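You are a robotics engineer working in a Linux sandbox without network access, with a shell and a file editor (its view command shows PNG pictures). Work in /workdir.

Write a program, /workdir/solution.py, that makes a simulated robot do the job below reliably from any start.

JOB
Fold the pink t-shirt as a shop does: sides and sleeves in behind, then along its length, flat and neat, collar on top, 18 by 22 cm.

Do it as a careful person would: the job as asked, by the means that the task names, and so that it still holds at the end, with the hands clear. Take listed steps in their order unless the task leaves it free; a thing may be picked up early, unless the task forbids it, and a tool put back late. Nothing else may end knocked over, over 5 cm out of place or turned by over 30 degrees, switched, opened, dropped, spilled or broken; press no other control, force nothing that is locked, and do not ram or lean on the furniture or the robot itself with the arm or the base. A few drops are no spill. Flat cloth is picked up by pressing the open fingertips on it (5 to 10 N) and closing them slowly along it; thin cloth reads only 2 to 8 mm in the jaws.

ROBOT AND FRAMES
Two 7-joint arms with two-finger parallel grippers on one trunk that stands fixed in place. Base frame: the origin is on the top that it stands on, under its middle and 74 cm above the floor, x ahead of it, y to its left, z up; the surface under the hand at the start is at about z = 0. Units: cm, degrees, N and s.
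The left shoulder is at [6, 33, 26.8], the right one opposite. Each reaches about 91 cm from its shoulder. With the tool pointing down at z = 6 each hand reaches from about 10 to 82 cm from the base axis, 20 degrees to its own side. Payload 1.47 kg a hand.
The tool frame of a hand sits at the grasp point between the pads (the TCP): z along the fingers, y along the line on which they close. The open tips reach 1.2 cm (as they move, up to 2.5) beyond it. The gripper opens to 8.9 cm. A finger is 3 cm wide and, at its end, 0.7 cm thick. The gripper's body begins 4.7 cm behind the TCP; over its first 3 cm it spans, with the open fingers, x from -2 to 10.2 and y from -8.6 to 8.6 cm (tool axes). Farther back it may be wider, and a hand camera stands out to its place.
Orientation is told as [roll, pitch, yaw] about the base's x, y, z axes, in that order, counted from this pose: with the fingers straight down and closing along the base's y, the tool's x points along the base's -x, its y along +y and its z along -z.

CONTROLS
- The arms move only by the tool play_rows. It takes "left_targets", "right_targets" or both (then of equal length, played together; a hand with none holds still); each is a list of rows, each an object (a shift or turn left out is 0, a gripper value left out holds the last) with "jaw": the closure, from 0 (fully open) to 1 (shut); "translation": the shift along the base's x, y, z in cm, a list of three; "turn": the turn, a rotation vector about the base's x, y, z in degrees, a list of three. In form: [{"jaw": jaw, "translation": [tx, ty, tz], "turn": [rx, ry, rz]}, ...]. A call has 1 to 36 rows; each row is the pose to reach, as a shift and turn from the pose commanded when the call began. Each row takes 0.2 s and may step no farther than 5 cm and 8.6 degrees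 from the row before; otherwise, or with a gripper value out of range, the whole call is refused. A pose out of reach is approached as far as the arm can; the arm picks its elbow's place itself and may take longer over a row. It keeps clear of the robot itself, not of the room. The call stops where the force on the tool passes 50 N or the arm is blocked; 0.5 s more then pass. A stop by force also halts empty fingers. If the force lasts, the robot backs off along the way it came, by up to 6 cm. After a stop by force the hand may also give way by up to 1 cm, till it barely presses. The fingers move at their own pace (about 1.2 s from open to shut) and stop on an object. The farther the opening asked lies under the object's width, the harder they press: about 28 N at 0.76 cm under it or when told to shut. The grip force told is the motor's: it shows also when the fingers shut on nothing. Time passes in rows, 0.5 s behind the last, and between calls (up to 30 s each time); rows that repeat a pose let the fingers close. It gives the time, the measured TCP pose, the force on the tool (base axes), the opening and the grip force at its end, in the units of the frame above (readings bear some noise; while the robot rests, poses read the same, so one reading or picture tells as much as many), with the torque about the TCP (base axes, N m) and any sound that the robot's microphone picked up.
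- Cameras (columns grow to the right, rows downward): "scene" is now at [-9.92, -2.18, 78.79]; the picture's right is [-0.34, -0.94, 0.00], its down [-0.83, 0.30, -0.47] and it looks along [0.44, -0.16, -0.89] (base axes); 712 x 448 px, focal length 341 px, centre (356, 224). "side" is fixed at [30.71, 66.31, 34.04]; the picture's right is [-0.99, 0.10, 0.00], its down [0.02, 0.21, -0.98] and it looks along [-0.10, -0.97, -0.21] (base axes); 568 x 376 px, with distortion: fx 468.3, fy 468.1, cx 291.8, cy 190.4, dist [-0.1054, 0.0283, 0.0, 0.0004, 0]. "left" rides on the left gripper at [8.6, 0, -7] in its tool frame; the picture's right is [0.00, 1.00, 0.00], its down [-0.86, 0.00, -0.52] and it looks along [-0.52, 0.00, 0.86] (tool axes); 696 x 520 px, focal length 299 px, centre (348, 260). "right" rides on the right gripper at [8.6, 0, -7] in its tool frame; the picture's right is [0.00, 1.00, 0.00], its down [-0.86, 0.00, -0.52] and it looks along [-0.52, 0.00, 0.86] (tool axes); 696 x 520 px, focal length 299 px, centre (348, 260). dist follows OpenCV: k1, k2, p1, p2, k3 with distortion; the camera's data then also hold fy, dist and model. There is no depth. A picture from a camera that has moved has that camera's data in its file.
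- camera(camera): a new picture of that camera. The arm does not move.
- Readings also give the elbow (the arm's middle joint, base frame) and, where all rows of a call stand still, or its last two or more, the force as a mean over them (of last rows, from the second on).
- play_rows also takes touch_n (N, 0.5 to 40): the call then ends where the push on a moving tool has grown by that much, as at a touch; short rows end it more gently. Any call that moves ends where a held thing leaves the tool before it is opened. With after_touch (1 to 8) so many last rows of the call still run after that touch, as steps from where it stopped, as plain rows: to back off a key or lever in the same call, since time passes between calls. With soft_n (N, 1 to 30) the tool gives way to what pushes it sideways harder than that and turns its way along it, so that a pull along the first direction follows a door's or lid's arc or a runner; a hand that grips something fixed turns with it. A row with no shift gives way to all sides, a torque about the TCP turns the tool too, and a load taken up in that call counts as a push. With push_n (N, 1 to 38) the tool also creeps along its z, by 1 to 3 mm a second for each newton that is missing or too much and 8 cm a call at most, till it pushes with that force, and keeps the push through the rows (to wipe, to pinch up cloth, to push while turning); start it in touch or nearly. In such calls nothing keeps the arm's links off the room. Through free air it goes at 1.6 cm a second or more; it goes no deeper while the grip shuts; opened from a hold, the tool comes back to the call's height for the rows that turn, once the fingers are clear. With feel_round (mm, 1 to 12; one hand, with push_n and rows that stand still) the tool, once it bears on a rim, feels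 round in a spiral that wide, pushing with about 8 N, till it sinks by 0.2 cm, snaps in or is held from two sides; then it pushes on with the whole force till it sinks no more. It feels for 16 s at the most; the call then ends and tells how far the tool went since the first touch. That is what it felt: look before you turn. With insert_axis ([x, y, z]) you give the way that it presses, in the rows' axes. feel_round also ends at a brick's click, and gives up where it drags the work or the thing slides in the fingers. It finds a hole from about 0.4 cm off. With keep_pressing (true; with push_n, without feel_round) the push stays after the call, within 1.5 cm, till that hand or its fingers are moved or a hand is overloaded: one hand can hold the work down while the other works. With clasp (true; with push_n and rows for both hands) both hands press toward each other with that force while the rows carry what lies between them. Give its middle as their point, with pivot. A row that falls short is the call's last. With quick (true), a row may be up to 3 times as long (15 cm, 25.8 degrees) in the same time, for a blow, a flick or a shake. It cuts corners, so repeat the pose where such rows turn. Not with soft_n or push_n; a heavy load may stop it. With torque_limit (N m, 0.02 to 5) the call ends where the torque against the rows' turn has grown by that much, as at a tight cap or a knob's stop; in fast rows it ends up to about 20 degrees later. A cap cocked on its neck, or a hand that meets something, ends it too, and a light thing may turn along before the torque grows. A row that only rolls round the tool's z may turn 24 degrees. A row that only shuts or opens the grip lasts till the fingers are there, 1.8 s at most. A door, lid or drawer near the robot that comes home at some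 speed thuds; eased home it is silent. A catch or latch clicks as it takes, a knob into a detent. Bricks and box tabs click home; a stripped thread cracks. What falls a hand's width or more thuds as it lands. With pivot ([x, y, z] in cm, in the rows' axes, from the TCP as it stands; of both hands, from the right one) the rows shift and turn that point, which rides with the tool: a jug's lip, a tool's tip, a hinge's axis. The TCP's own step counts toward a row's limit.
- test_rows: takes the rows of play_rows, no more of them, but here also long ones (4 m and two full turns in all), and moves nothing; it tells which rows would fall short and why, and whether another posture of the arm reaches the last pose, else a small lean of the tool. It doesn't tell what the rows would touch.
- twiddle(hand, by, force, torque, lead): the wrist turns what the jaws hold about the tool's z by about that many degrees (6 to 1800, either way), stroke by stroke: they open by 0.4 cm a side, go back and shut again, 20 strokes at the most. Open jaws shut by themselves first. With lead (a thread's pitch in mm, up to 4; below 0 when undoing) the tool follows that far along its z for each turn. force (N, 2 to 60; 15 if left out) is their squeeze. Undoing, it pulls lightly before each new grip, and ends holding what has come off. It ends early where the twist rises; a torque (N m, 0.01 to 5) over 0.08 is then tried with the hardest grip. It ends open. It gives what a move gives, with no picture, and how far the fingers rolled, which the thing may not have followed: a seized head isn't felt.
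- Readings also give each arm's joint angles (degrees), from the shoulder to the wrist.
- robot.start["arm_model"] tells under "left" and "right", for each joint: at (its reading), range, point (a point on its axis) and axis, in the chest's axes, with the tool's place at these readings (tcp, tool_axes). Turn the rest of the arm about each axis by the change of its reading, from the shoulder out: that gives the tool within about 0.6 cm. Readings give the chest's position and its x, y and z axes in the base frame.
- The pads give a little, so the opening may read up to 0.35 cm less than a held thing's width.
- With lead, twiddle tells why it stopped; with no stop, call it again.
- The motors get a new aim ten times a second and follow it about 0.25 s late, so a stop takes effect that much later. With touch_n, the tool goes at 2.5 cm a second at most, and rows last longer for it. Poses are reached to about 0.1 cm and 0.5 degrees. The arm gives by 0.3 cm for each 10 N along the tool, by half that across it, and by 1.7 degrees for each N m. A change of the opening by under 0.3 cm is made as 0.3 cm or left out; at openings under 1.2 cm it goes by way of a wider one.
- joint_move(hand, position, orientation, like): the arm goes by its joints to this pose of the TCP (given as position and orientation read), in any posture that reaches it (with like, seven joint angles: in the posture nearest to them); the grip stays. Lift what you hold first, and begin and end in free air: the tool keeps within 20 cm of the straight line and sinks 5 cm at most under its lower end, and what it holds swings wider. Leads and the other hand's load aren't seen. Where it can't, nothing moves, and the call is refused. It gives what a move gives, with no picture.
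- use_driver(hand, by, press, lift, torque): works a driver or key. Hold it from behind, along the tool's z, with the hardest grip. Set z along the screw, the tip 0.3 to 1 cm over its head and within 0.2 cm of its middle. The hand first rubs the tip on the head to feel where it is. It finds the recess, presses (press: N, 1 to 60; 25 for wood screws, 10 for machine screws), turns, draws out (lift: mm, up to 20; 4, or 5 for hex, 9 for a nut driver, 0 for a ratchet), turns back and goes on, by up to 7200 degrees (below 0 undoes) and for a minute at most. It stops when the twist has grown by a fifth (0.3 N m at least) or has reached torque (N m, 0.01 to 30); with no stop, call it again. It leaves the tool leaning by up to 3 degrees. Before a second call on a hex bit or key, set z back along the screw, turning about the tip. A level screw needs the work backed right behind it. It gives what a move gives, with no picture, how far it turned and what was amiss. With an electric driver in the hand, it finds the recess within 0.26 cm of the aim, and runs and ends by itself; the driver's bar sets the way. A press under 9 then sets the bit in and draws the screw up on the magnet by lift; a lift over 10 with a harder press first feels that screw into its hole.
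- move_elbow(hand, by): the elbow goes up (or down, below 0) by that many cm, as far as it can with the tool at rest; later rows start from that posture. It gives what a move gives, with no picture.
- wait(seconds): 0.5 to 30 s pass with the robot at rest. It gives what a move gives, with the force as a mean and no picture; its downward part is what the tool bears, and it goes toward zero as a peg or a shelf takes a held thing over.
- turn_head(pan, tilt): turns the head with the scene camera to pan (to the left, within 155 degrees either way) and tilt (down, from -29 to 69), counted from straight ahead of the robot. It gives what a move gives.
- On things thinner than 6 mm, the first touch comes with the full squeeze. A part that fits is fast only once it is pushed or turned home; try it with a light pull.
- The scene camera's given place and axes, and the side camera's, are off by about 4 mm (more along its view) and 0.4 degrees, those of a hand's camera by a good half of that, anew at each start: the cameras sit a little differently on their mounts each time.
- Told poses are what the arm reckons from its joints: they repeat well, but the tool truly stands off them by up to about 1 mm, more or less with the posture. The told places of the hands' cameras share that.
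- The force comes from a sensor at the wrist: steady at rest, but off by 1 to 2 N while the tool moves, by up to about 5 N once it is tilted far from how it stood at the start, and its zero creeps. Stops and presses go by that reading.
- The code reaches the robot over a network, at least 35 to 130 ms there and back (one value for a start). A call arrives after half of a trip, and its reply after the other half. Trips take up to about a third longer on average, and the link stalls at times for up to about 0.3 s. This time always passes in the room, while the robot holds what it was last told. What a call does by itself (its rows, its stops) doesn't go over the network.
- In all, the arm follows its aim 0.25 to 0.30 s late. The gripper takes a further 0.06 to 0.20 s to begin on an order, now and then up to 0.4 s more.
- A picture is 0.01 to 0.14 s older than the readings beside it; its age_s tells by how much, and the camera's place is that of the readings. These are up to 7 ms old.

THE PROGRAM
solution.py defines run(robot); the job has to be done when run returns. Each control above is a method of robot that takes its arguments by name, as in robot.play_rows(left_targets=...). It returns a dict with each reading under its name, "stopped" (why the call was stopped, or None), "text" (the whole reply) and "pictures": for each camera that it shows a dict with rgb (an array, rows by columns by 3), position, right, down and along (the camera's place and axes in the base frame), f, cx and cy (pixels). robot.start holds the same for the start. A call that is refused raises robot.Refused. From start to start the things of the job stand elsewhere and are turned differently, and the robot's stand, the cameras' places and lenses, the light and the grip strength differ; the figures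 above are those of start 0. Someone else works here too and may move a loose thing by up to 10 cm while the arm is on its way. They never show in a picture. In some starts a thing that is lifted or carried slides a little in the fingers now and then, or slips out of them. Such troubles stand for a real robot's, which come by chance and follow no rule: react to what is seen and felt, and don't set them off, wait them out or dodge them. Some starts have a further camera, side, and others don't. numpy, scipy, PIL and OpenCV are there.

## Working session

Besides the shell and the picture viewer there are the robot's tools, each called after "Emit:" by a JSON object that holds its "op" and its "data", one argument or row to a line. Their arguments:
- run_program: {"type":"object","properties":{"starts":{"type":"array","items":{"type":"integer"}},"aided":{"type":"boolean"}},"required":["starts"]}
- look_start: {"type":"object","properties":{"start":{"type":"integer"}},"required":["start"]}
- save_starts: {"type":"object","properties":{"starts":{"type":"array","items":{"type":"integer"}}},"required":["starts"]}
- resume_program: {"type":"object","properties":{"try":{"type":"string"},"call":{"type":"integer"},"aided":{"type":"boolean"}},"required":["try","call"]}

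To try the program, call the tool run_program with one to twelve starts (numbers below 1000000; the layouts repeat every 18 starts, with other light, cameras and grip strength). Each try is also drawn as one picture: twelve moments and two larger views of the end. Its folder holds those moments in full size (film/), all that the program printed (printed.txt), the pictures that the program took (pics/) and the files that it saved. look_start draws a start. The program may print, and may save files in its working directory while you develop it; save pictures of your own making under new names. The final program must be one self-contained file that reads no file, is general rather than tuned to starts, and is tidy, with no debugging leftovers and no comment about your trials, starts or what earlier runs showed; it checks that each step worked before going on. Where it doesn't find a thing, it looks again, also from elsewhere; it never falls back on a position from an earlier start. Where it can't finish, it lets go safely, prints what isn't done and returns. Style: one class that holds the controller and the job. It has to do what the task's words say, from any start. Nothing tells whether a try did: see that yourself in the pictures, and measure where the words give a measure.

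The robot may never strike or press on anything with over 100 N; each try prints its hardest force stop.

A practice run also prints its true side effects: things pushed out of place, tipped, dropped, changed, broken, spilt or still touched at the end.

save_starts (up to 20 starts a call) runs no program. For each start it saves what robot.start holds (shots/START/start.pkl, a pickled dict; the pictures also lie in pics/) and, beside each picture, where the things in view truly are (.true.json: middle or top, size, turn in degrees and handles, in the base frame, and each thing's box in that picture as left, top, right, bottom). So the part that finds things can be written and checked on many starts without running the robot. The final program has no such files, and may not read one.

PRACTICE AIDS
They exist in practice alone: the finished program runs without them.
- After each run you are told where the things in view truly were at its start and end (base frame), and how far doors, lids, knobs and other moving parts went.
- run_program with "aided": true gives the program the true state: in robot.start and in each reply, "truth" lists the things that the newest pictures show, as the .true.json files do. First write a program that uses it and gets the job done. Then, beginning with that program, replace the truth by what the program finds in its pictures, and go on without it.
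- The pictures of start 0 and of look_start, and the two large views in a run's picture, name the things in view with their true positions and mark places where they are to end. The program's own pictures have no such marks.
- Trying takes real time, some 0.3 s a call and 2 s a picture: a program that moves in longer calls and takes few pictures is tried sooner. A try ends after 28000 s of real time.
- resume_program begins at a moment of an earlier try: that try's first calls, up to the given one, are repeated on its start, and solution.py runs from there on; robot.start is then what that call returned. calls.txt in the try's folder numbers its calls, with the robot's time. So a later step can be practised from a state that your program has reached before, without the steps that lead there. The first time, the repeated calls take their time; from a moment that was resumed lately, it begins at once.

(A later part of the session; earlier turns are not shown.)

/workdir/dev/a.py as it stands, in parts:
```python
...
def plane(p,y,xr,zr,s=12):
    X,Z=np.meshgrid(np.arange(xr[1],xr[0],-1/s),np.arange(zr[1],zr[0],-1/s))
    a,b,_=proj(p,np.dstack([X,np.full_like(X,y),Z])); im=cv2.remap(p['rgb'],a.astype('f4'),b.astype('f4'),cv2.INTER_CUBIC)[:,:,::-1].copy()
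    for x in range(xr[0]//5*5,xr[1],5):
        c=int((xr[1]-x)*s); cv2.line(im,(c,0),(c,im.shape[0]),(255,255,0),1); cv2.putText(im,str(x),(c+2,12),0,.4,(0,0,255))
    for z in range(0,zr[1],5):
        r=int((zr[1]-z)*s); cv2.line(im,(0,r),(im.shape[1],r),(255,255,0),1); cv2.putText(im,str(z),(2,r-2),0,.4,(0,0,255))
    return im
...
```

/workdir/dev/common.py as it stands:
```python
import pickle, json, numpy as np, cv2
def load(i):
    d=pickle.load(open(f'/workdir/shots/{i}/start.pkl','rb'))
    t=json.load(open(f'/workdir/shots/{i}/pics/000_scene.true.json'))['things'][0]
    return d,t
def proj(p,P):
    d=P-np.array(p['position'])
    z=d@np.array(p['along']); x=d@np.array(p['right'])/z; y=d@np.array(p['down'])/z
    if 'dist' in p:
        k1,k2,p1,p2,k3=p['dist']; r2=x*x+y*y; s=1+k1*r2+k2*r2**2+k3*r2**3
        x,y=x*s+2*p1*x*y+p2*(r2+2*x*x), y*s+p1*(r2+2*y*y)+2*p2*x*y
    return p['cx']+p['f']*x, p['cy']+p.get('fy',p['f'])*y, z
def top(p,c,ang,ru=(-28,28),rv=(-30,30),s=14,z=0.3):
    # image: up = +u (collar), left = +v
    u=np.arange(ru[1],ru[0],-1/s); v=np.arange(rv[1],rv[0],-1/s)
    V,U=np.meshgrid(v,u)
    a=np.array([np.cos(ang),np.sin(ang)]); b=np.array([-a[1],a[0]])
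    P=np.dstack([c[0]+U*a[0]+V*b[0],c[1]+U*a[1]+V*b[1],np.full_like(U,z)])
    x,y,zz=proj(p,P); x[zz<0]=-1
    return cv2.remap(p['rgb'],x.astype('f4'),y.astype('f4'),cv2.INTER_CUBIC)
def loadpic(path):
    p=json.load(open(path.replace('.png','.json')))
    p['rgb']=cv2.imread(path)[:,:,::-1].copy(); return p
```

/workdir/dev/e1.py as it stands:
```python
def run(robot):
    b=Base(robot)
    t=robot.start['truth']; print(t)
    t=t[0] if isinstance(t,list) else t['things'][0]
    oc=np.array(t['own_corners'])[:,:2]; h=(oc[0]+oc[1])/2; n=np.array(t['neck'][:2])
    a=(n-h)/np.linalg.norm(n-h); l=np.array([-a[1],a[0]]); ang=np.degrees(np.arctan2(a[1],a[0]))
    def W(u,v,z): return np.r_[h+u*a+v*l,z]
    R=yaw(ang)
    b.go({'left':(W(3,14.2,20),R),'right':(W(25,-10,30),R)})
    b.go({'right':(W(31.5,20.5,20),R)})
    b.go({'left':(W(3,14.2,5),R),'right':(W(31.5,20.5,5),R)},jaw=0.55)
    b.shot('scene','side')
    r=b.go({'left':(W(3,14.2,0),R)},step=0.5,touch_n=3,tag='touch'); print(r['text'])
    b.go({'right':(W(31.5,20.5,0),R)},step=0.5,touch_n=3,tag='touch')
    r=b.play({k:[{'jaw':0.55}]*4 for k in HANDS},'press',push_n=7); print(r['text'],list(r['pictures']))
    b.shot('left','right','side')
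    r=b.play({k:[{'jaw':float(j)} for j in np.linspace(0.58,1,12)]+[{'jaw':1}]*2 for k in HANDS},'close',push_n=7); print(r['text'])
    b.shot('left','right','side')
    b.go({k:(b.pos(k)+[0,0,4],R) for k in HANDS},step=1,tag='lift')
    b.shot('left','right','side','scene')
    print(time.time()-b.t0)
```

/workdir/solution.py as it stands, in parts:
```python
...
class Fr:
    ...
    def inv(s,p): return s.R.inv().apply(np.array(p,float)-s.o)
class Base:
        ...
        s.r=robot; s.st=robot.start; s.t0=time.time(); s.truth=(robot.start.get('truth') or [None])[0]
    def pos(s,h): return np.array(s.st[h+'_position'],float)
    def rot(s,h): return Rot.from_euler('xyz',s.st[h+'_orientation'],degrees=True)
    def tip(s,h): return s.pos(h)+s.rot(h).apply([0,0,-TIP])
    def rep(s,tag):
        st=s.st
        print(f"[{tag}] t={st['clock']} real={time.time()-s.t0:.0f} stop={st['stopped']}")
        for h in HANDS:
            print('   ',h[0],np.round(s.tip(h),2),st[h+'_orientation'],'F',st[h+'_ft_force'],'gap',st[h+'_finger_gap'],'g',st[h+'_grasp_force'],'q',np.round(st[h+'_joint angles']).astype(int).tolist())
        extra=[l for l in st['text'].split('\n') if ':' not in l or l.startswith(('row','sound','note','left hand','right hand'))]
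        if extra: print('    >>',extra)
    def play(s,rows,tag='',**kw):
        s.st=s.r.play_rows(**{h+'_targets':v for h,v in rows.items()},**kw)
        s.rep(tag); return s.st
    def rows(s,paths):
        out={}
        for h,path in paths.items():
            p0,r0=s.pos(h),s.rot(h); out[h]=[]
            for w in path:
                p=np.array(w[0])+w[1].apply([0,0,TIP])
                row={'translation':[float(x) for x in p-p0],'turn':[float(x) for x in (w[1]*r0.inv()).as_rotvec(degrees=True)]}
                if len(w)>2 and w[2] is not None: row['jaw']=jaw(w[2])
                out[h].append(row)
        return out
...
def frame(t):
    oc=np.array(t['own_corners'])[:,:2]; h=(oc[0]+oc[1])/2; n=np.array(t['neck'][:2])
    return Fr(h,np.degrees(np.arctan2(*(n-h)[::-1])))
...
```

View /workdir/m1.png

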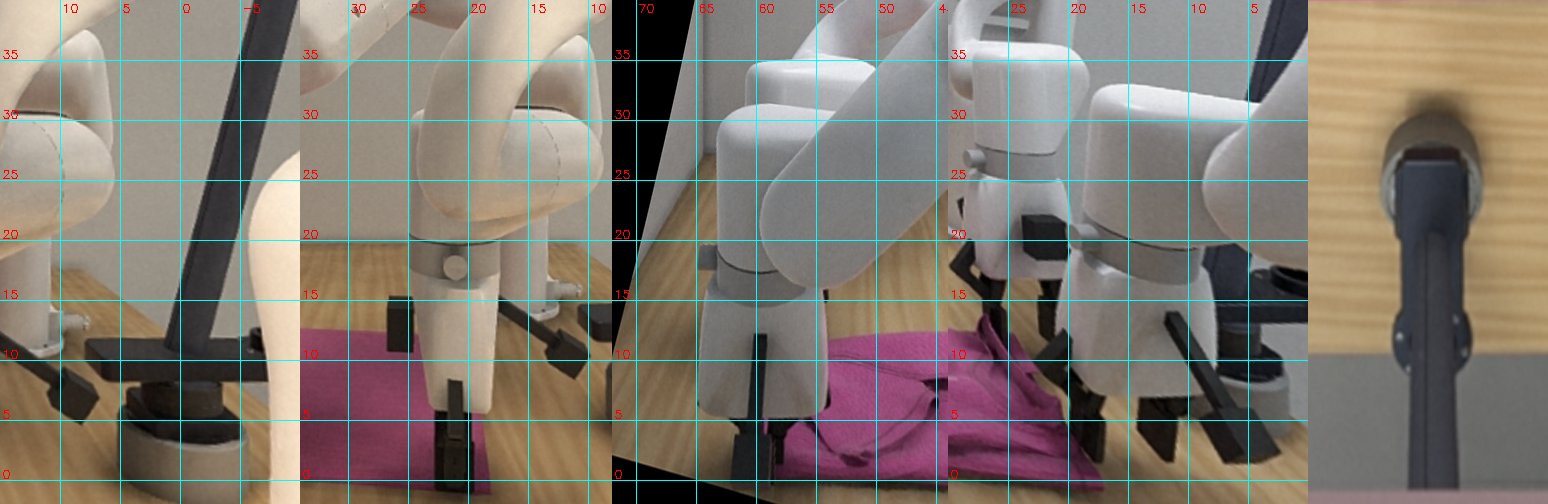

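```bash
cd /workdir; cat > dev/core.py <<'E'
"""Fold a pink t-shirt as a shop does, with two arms.

The shirt lies on its front. It is slid square to the robot, both sides are folded
in over its back, and the collar end is laid over onto the hem.

Units are cm, degrees and N. A pose is (fingertip point, rotation, opening).
A frame is (origin, angle): u runs from the middle of the hem to the collar, v to
the left.
"""
import cv2
import numpy as np
from scipy.spatial.transform import Rotation

WIDTH, LENGTH = 18.0, 22.0

HANDS = ("left", "right")
SIDE = {"left": 1, "right": -1}
OTHER = {"left": "right", "right": "left"}
OPEN = 8.88
TIP = 2.45
CAMERA = np.array([-8.6, 0.0, 7.0 + TIP])
X, Y, Z = np.eye(3)

PINK = 0.18
SURVEY_HEIGHT = 60.0


class Trouble(Exception):
    """A step did not work out."""


class ShirtFolder:
    def __init__(self, robot):
        self.robot = robot
        self.state = robot.start
        self.bias = np.zeros(2)
        self.aim = None
        self.table_edge = np.inf
        self.frame = None
        self.seen = None
        self.half_width = None
        self.length = None

    # Geometry

    @staticmethod
    def turn(axis, degrees):
        return Rotation.from_rotvec(np.asarray(axis, float) * degrees, degrees=True)

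    def to_base(self, u, v, z=0.0):
        origin, angle = self.frame
        return np.r_[origin, 0.0] + self.turn(Z, angle).apply([u, v, z])

    def heading(self, u, v):
        return self.to_base(u, v) - self.to_base(0, 0)

    def to_shirt(self, points):
        origin, angle = self.frame
        return (np.asarray(points)[..., :2] - origin) @ self.turn(Z, angle).as_matrix()[:2, :2]

    def shift_frame(self, u, v, degrees=0.0):
        self.frame = (self.to_base(u, v)[:2], self.frame[1] + degrees)

    @staticmethod
    def centroid(outline):
        m = cv2.moments(outline.astype(np.float32))
        return np.array([m["m10"], m["m01"]]) / m["m00"]

    @staticmethod
    def border(points, axis, sign, low, high):
        """The outermost coordinate along an axis, every half centimetre across it."""
        places, values = [], []
        for place in np.arange(low, high + 0.01, 0.5):
            near = points[np.abs(points[:, 1 - axis] - place) < 0.25]
            if len(near):
                outermost = near[np.argmax(sign * near[:, axis])]
                places.append(outermost[1 - axis])
                values.append(outermost[axis])
        if len(places) < max(2, high - low):
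            raise Trouble("an edge of the shirt is not where it should be")
        return np.array(places), np.array(values)

    def border_line(self, *where):
        """A border as a straight line, and how far it strays from that."""
        places, values = self.border(*where)
        line = np.poly1d(np.polyfit(places, values, 1))
        return line, np.abs(values - line(places)).max()

    # Motion

    def rotation(self, hand):
        return Rotation.from_euler("xyz", self.state[hand + "_orientation"], degrees=True)

    def tip(self, hand):
        return np.array(self.state[hand + "_position"]) - self.rotation(hand).apply(TIP * Z)

    def gap(self, hand):
        return self.state[hand + "_finger_gap"]

    def pose(self, hand):
        return self.tip(hand), self.rotation(hand), None

    def send(self, rows, **options):
        targets = {hand + "_targets": rows[hand] for hand in rows}
        self.state = self.robot.play_rows(**targets, **options)

    def row(self, hand, pose):
        tip, rotation, opening = pose
        shift = tip + rotation.apply(TIP * Z) - self.state[hand + "_position"]
        turn = (rotation * self.rotation(hand).inv()).as_rotvec(degrees=True)
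        row = {"translation": shift.tolist(), "turn": turn.tolist()}
        if opening is not None:
            row["jaw"] = float(np.clip(1 - opening / OPEN, 0, 1))
        return row

    def move(self, *goals, step=4.4, **options):
        """Lead the fingertips through the goals, each a pose by hand, in even rows."""
        last = {hand: self.pose(hand) for hand in goals[0]}
        path = []
        for goal in goals:
            shifts = {h: goal[h][0] - last[h][0] for h in last}
            turns = {h: (goal[h][1] * last[h][1].inv()).as_rotvec(degrees=True) for h in last}
            count = max(max(np.linalg.norm(shifts[h]) / step, np.linalg.norm(turns[h]) / 8) for h in last)
            count = max(1, int(np.ceil(count)))
            for share in np.arange(1, count + 1) / count:
                path.append({h: (last[h][0] + share * shifts[h], self.turn(turns[h], share) * last[h][1], goal[h][2])
                             for h in last})
            last = goal
        for first in range(0, len(path), 36):
            part = path[first:first + 36]
            self.send({h: [self.row(h, poses[h]) for poses in part] for h in last}, **options)
            for hand, (tip, rotation, _) in part[-1].items():
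                astray = np.degrees((rotation * self.rotation(hand).inv()).magnitude())
                if np.linalg.norm(tip - self.tip(hand)) > 1.2 or astray > 5:
                    raise Trouble(f"the {hand} hand fell short ({self.state['stopped'] or 'out of reach'})")

    def rest_pose(self, hand):
        return np.array([34.0, 34.0 * SIDE[hand], 25.0]), self.turn(Z, 180), OPEN

    def straighten_arms(self):
        """Bring both arms to the sides, elbows up and wrists in the middle of their range."""
        for hand in HANDS:
            place = self.rest_pose(hand)[0] + TIP * Z
            self.state = self.robot.joint_move(hand=hand, position=place.tolist(), orientation=[0, 0, 180],
                                               like=[0, -40, 0, 140, 0, 75, 0])

    def withdraw(self):
        """Raise the hands off the table and take them to the sides."""
        raised = {h: (np.maximum(self.tip(h), [-np.inf, -np.inf, 12]), self.rotation(h), None) for h in HANDS}
        self.move(raised, {h: self.rest_pose(h) for h in HANDS})

    # Seeing

    @staticmethod
    def tints(picture):
        """How pink and how wooden each pixel is."""
        red, green, blue = cv2.split(cv2.GaussianBlur(picture["rgb"].astype(np.float32), (0, 0), 0.8))
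        total = red + green + blue + 15
        return (red + blue - 2 * green) / total, (green - blue) / total

    @staticmethod
    def ground(picture, pixels, height):
        """Where the rays of these pixels meet a level plane."""
        across = (np.asarray(pixels, float) - [picture["cx"], picture["cy"]]) / picture["f"]
        rays = picture["along"] + across @ np.array([picture["right"], picture["down"]])
        reach = (height - picture["position"][2]) / np.minimum(rays[:, 2:], -1e-3)
        return (picture["position"] + reach * rays)[:, :2]

    @staticmethod
    def sample(picture, image, points):
        """The image's values at these points of the table, NaN outside the picture."""
        rays = np.concatenate([points, np.zeros_like(points[..., :1])], -1) - picture["position"]
        scale = picture["f"] / np.maximum(rays @ picture["along"], 1e-3)
        columns = picture["cx"] + scale * (rays @ picture["right"])
        rows = picture["cy"] + scale * (rays @ picture["down"])
        return cv2.remap(image, columns.astype(np.float32), rows.astype(np.float32), cv2.INTER_LINEAR,
                         borderValue=float("nan"))

    def picture(self, camera):
        picture = dict(self.robot.camera(camera=camera)["pictures"][camera])
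        for key in ("position", "right", "down", "along"):
            picture[key] = np.asarray(picture[key], float)
        return picture

    def outline(self, picture, height):
        """The outline of the shirt on the table, or None."""
        zoom = 3
        pink = cv2.resize(self.tints(picture)[0], None, fx=zoom, fy=zoom, interpolation=cv2.INTER_CUBIC)
        mask = cv2.morphologyEx((pink > PINK).astype(np.uint8), cv2.MORPH_OPEN, np.ones((3, 3)))
        contours = cv2.findContours(mask, cv2.RETR_EXTERNAL, cv2.CHAIN_APPROX_NONE)[0]
        if not contours:
            return None
        pixels = (max(contours, key=cv2.contourArea)[:, 0] + 0.5) / zoom - 0.5
        outline = self.ground(picture, pixels, height)
        return outline if 150 < cv2.contourArea(outline.astype(np.float32)) < 3000 else None

    def locate(self):
        """Find the shirt with the head camera and aim the overhead view at it."""
        for pan, tilt in ((0, 58), (30, 58), (-30, 58), (0, 40), (0, 69)):
            self.state = self.robot.turn_head(pan=pan, tilt=tilt)
            outline = self.outline(self.picture("scene"), 0.3)
            if outline is not None:
                self.aim = np.clip(self.centroid(outline), [40, -8], [46, 15])
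                return
        raise Trouble("the shirt is not to be seen")

    def overhead_pose(self, yaw):
        rotation = self.turn(Z, yaw) * self.turn(Y, 17)
        return {"left": (np.r_[self.aim, SURVEY_HEIGHT] - rotation.apply(CAMERA), rotation, OPEN)}

    def overhead(self, height, *yaws):
        """A picture from above with the left hand's camera, and the outline in it."""
        self.move(*[self.overhead_pose(yaw) for yaw in yaws], {"left": self.overhead_pose(yaws[-1])["left"]})
        picture = self.picture("left")
        outline = self.outline(picture, height)
        if outline is None:
            raise Trouble("the shirt is not to be seen from above")
        return picture, outline

    def calibrate(self):
        """Two overhead views half a turn apart err in opposite ways, which gives the camera's bias."""
        turned = self.overhead(0.3, 90, 0)[1]
        picture, outline = self.overhead(0.3, 90, 180)
        bias = (self.centroid(outline) - self.centroid(turned)) / 2
        if np.linalg.norm(bias) > 1.5:
            raise Trouble("two views of the shirt do not agree")
        self.bias = bias
        self.seen = outline - bias
        self.find_table_edge(picture)

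    def find_table_edge(self, picture):
        """The far edge of the table, where the wall begins; as far as the picture shows, if none is in it."""
        xs = np.arange(self.centroid(self.seen)[0], 90, 0.2)
        grid = np.stack(np.meshgrid(xs, self.aim[1] + np.arange(-36.0, 36.0), indexing="ij"), -1)
        pink, wood = (self.sample(picture, tint, grid + self.bias) for tint in self.tints(picture))
        shown = np.isfinite(wood).mean(1) > 0.8
        profile = np.nanmedian(np.where(pink < 0.08, wood, np.nan)[shown], 1)
        beyond = np.flatnonzero(profile < np.median(profile[:50]) - 0.035)
        self.table_edge = xs[shown][beyond[0] if len(beyond) else -1]

    def survey(self, height):
        """Look at the shirt from above; returns its outline in the shirt's frame."""
        self.seen = self.overhead(height, 180)[1] - self.bias
        return self.to_shirt(self.seen)

    def moved(self, thickness):
        """Whether the hand cameras show the shirt away from its last outline."""
        corner = self.seen.min(0) - 20
        canvas = np.zeros((900, 900), np.uint8)
        cv2.fillPoly(canvas, [np.int32((self.seen - corner) * 8)], 1)
        outside = (cv2.distanceTransform(1 - canvas, cv2.DIST_L2, 5) - cv2.distanceTransform(canvas, cv2.DIST_L2, 5)) / 8
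        pixels = np.mgrid[2:696:4, 2:290:4].reshape(2, -1).T
        for hand in HANDS:
            picture = self.picture(hand)
            pink, wood = (tint[pixels[:, 1], pixels[:, 0]] for tint in self.tints(picture))
            low, high = (self.ground(picture, pixels, z) for z in (0.0, thickness))
            near = np.linalg.norm(low - picture["position"][:2], axis=1) < 1.3 * picture["position"][2]
            low, high = (outside[tuple(np.clip(np.int32((p - corner) * 8), 0, 899).T[::-1])] for p in (low, high))
            wrong = ((pink > 0.28) & (np.minimum(low, high) > 1.0)) | ((pink < 0.08) & (wood > 0.04) & (low < -1.0))
            self.note("moved", hand, (wrong & near).sum())
            if (wrong & near).sum() > 40:
                return True
        return False

    def note(self, *a):
        pass

    # Measuring

    def measure_open_shirt(self):
        """Set the frame and the shirt's size from its outline, which is symmetric while it lies open."""
        centre = self.centroid(self.seen)
        polygon = self.seen[::6].astype(np.float32)
        probes = self.seen[::len(self.seen) // 80] - centre

        def asymmetry(angle):
            axis = self.turn(Z, angle).apply(X)[:2]
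            mirrored = centre + 2 * np.outer(probes @ axis, axis) - probes
            return np.abs([cv2.pointPolygonTest(polygon, tuple(p), True) for p in mirrored.tolist()])

        self.frame = (centre, min(np.arange(-90.0, 90.0), key=lambda angle: asymmetry(angle).mean()))
        points = self.to_shirt(self.seen)
        if points[np.argmax(np.abs(points[:, 1])), 0] < 0:
            self.shift_frame(0, 0, -180 if self.frame[1] > 0 else 180)
        self.shift_frame(self.to_shirt(self.seen)[:, 0].min(), 0)
        points = self.to_shirt(self.seen)
        self.length = points[:, 0].max()
        left, right = (self.border_line(points, 1, side, 2, 0.5 * self.length)[0] for side in (1, -1))
        middle = (left + right) / 2
        self.half_width = (left - right)(0.25 * self.length) / 2
        self.shift_frame(0, middle(0), np.degrees(middle[1]))
        self.shift_frame(self.border_line(self.to_shirt(self.seen), 0, -1, -WIDTH / 2, WIDTH / 2)[0](0), 0)
        points = self.to_shirt(self.seen)
        self.length = points[:, 0].max()
        self.note("open", self.frame, self.half_width, self.length, asymmetry(self.frame[1]).max())
        return asymmetry(self.frame[1]).max() < 2.0 and np.abs(points[:, 1]).max() > self.half_width + 4

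    def follow_open_side(self, side):
        """Set the frame anew by the hem and by a side that is not folded yet."""
        edge = self.border_line(self.to_shirt(self.seen), 1, side, 2, 0.5 * self.length)[0]
        self.shift_frame(0, edge(0) - side * self.half_width, np.degrees(edge[1]))
        self.shift_frame(self.border_line(self.to_shirt(self.seen), 0, -1, -6, 6)[0](0), 0)

    def cuff(self, side):
        """The upper end of a sleeve's cuff, and the way from there to its lower end."""
        points = self.to_shirt(self.seen) * [1, side]
        sleeve = points[points[:, 1] > self.half_width + 1.5]
        if len(sleeve) < 50:
            raise Trouble("a sleeve does not lie open")
        upper, lower = sleeve[np.argmax(sleeve @ [0.25, 1])], sleeve[np.argmax(sleeve @ [-1, 0.25])]
        return upper * [1, side], (lower - upper) * [1, side] / np.linalg.norm(lower - upper)

    # Handling

    def approach(self, poses, thickness):
        """Bring the fingertips just over the shirt and see that it still lies as it did."""
        self.move(*[{h: (tip + rise * Z, rotation, opening) for h, (tip, rotation, opening) in poses.items()}
                    for rise in (12.0, thickness + 2.5)])
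        if self.moved(thickness):
            raise Trouble("the shirt has been moved")

    def press(self, poses, force):
        self.move({h: (tip + 0.3 * Z, rotation, opening) for h, (tip, rotation, opening) in poses.items()}, step=2.0)
        self.send({hand: [{}] * 4 for hand in poses}, push_n=force)

    def slide(self, shift, degrees, reach, centre, thickness):
        """Press on the shirt with both hands, and shift it and turn it about a point."""
        def poses(share, heights):
            about = self.turn(Z, degrees * (share - 0.5))
            return {h: (np.r_[centre + share * shift, heights[h]] + about.apply(SIDE[h] * reach * Y),
                        about * self.turn(Z, -90 * SIDE[h]), OPEN) for h in HANDS}

        start = poses(0, dict.fromkeys(HANDS, -1.0))
        self.approach(start, thickness)
        self.press(start, 4)
        heights = {hand: self.tip(hand)[2] for hand in HANDS}
        self.move(*[poses(share, heights) for share in (0.25, 0.5, 0.75, 1)], step=1.6, push_n=4)
        self.withdraw()

    def pinch(self, grips, thickness, force):
        """Pinch up cloth. A grip is the inner pad's place, the way to the outer pad, the rotation and the opening.

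        The hand follows the outer finger's travel by half, so the inner finger stays put and the shirt with it.
        """
        poses = {h: (place + outward * opening / 2, rotation, opening)
                 for h, (place, outward, rotation, opening) in grips.items()}
        self.approach(poses, thickness)
        self.press(poses, force)
        rows = {}
        for hand, (_, outward, _, opening) in grips.items():
            openings = np.r_[np.linspace(opening, 1.25, 4)[1:], 0, 0]
            rows[hand] = [{"jaw": float(1 - gap / OPEN), "translation": (outward * (max(gap, 0.4) - opening) / 2).tolist()}
                          for gap in openings]
        self.send(rows, push_n=force)

    # The job

    def square_up(self):
        """Slide the open shirt in front of the robot, with room for the hands at the wall."""
        for _ in range(8):
            if not self.measure_open_shirt():
                raise Trouble("the shirt does not lie open")
            centre = self.to_base(self.length / 2, 0)[:2]
            goal = np.array([min(20.0, self.table_edge - self.length - 5.5) + self.length / 2, 0.0])
            self.aim = np.array([goal[0] + 1, 0.0])
            if np.linalg.norm(goal - centre) < 1.2 and abs(self.frame[1]) < 2.5:
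                return
            self.move({"left": self.rest_pose("left")})
            self.slide(goal - centre, np.clip(-self.frame[1], -45, 45), self.half_width - 4.5, centre, 0.6)
            self.survey(0.3)
        raise Trouble("the shirt does not follow the hands")

    def fold_side(self, near, line):
        """Fold one side in over the back along a line v(u): the near hand takes the cuff, the other the side seam."""
        side, far = SIDE[near], OTHER[near]
        points = self.to_shirt(self.seen)
        seam = self.border_line(points, 1, side, 2, 8)[0]
        corner, along_cuff = self.cuff(side)
        across_cuff = side * np.array([along_cuff[1], -along_cuff[0]])
        P = self.P
        spots = {far: (np.array([P['hu'], seam(P['hu']) - side * (P['hw'] + P['hi'])]), np.array([0.0, side]), P['hw']),
                 near: (corner + P['su'] * along_cuff - (P['sw'] + P['si']) * across_cuff, across_cuff, P['sw'])}
        slants = {h: side * np.degrees(np.arcsin(-outward[0])) for h, (_, outward, _) in spots.items()}
        facing = self.frame[1] + 180
        self.move({"left": self.rest_pose("left")})
        self.pinch({h: (self.to_base(*spot, 0.25), self.heading(*outward), self.turn(Z, facing + slants[h]), opening)
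                    for h, (spot, outward, opening) in spots.items()}, 0.6, 7)
        self.shots("left", "right")

        slack = {far: P['hs'], near: P['ss']}
        rise = {far: P['hz'], near: P['sz']}

        def arc(share):
            poses = {}
            for hand, (spot, _, _) in spots.items():
                radius = abs(spot[1] - line(spot[0]))
                end = np.array([spot[0] + 2 * line[1] * side * radius, spot[1] - 2 * side * radius + side * slack[hand][1]])
                end[0] += slack[hand][0]
                u, v = spot + (end - spot) * (1 - np.cos(np.pi * share)) / 2
                z = 0.3 + 0.72 * radius * np.sin(np.pi * share) + rise[hand] * share
                poses[hand] = (self.to_base(u, v, z), self.turn(Z, facing + slants[hand] * (1 - 2 * share)), None)
            return poses

        self.move(*[arc(share) for share in np.arange(1, 3) / 12])
        self.move(*[arc(share) for share in np.arange(3, 13) / 12])
        self.shots("left", "right")
        laid = arc(1)
        self.move({h: (tip, rotation, 5.0) for h, (tip, rotation, _) in laid.items()})
        strokes = {h: self.heading(outward[0], -outward[1]) for h, (_, outward, _) in spots.items()}
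        ends = {far: (P['hl'], P['hz2']), near: (P['sl'], P['sz2'])}
        self.move(*[{h: (tip * [1, 1, 0] + strokes[h] * (1 + (ends[h][0] - 1) * k) + ends[h][1] * Z, rotation, None)
                     for h, (tip, rotation, _) in laid.items()} for k in (0, 1)], step=1.5)
        self.shots("left", "right")
        self.withdraw()

    def shots(self, *cams):
        pass
E
cat > dev/dbg.py <<'E'


import time
class Dev(ShirtFolder):
    P=dict(hu=3.5,hw=2.5,hi=0.3,su=4.6,sw=2.4,si=0.6,hs=(0,1.0),ss=(0.8,1.8),hz=1.3,sz=1.6,hl=6,hz2=1.1,sl=7,sz2=1.4)
    quiet=False
    def __init__(s,robot):
        super().__init__(robot); s.t0=time.time(); s.truth=(robot.start.get('truth') or [None])[0]
    def note(s,*a):
        with np.printoptions(precision=2,suppress=True): print('  *',*[round(float(x),2) if isinstance(x,(float,np.floating)) else x for x in a])
    def send(s,rows,**o):
        import inspect
        super().send(rows,**o); st=s.state
        tag=[f.function for f in inspect.stack()[1:5] if f.function not in ('move','send','<module>')][0]
        if tag in ('withdraw','overhead') and not st['stopped']: return
        print(f"[{tag}] t={st['clock']} real={time.time()-s.t0:.0f} {st['stopped'] or ''}",end='')
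        for h in rows:
            with np.printoptions(suppress=True): print(' |',h[0],np.round(s.tip(h),1),'Fz',st[h+'_ft_force'][2],'gap',st[h+'_finger_gap'],'g',st[h+'_grasp_force'],end='')
        print()
        extra=[l for l in st['text'].split('\n') if 'out of reach' in l or l.startswith(('sound','note'))]
        if extra: print('    >>',extra,[np.round(st[h+'_joint angles']) for h in HANDS])
    def shots(s,*cams):
        if s.quiet: return
        for c in cams:
            try: r=s.robot.camera(camera=c)
            except s.robot.Refused: pass
    def picture(s,camera):
        r=s.robot.camera(camera=camera)
        if r.get('truth'): s.truth=r['truth'][0]
        p=dict(r['pictures'][camera])
        for key in ("position", "right", "down", "along"): p[key]=np.asarray(p[key],float)
        return p
    def tell(s):
        t=s.truth
        if t: s.note('truth',np.round(s.to_shirt(np.array(t['own_corners'])),1).tolist(),np.round(s.to_shirt(np.array(t['neck'])),1),'z',[c[2] for c in t['own_corners']],t['neck'][2],t['top_z'],t['lies_open'])
    def profile(s,hi=42):
        p=s.to_shirt(s.seen)
        for sd in (1,-1):
            u,v=s.border(p,1,sd,1,hi); s.note('side',sd,np.interp(np.arange(1,hi+1,4),u,v).round(1))
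        s.note('top',s.border(p,0,1,-8,8)[1][::4].round(1),'hem',s.border(p,0,-1,-8,8)[1][::4].round(1))
E
cat > dev/e7.py <<'E'
def run(robot):
    s=Dev(robot)
    s.straighten_arms(); s.locate(); s.calibrate(); s.note('bias',s.bias,'edge',s.table_edge); s.measure_open_shirt(); s.tell()
    s.square_up(); s.tell()
    s.fold_side('left',np.poly1d([0,9.0]))
    s.survey(0.6); s.follow_open_side(-1); s.note(s.frame); s.tell(); s.profile()
    s.fold_side('right',np.poly1d([0,-9.0]))
    s.survey(0.6); s.tell(); s.profile()
    s.move({"left": s.rest_pose("left")})
E
cat dev/core.py dev/dbg.py dev/e7.py > solution.py
cat > dev/t1.py <<'E'
import sys,glob,types; sys.path.insert(0,'/workdir/dev')
from common import *
exec(open('/workdir/dev/core.py').read()); exec(open('/workdir/dev/dbg.py').read())
for f in sorted(glob.glob('/workdir/runs/009*/pics/0[01][1-9]_[lr]*.png')+glob.glob('/workdir/runs/009*/pics/020_[lr]*.png')):
    p=loadpic(f)
    for k in ("position", "right", "down", "along"): p[k]=np.array(p[k])
    s=Dev(types.SimpleNamespace(start={})); s.aim=p['position'][:2]
    s.seen=s.outline(p,0.3); print(f,s.measure_open_shirt()); s.find_table_edge(p); print(s.table_edge,s.cuff(1),s.cuff(-1))
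E
python3 dev/t1.py
```

```text
  * open (array([ 9.66, -2.49]), np.float64(24.707901766226936)) 16.61 45.05 0.12
/workdir/runs/009_start3/pics/005_left.png True
58.01198061297564 (array([33.88534354, 25.92279079]), array([-0.84392872, -0.53645533])) (array([ 33.78011176, -25.91483147]), array([-0.84641141,  0.53252955]))
  * open (array([16.98, -0.33]), np.float64(0.12014229933002551)) 16.47 44.58 0.48
/workdir/runs/009_start3/pics/017_right.png True
64.71078190917812 (array([33.13093441, 25.70038147]), array([-0.84676479, -0.53196747])) (array([ 33.76840269, -25.54724639]), array([-0.86096175,  0.50866971]))
  * open (array([25.49, -7.5 ]), np.float64(-20.114839988136417)) 16.57 44.91 0.3
/workdir/runs/009_start8/pics/005_left.png True
73.67508859053888 (array([33.76704605, 25.83944904]), array([-0.8531641 , -0.52164262])) (array([ 33.61898049, -25.84857539]), array([-0.83869666,  0.54459885]))
  * open (array([21.49,  0.28]), np.float64(0.20234015429387936)) 16.6 44.65 0.52
/workdir/runs/009_start8/pics/018_right.png True
71.28178614679072 (array([33.95117563, 25.72347006]), array([-0.86219777, -0.50657181])) (array([ 33.28293212, -25.99074151]), array([-0.84739697,  0.53095985]))
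```

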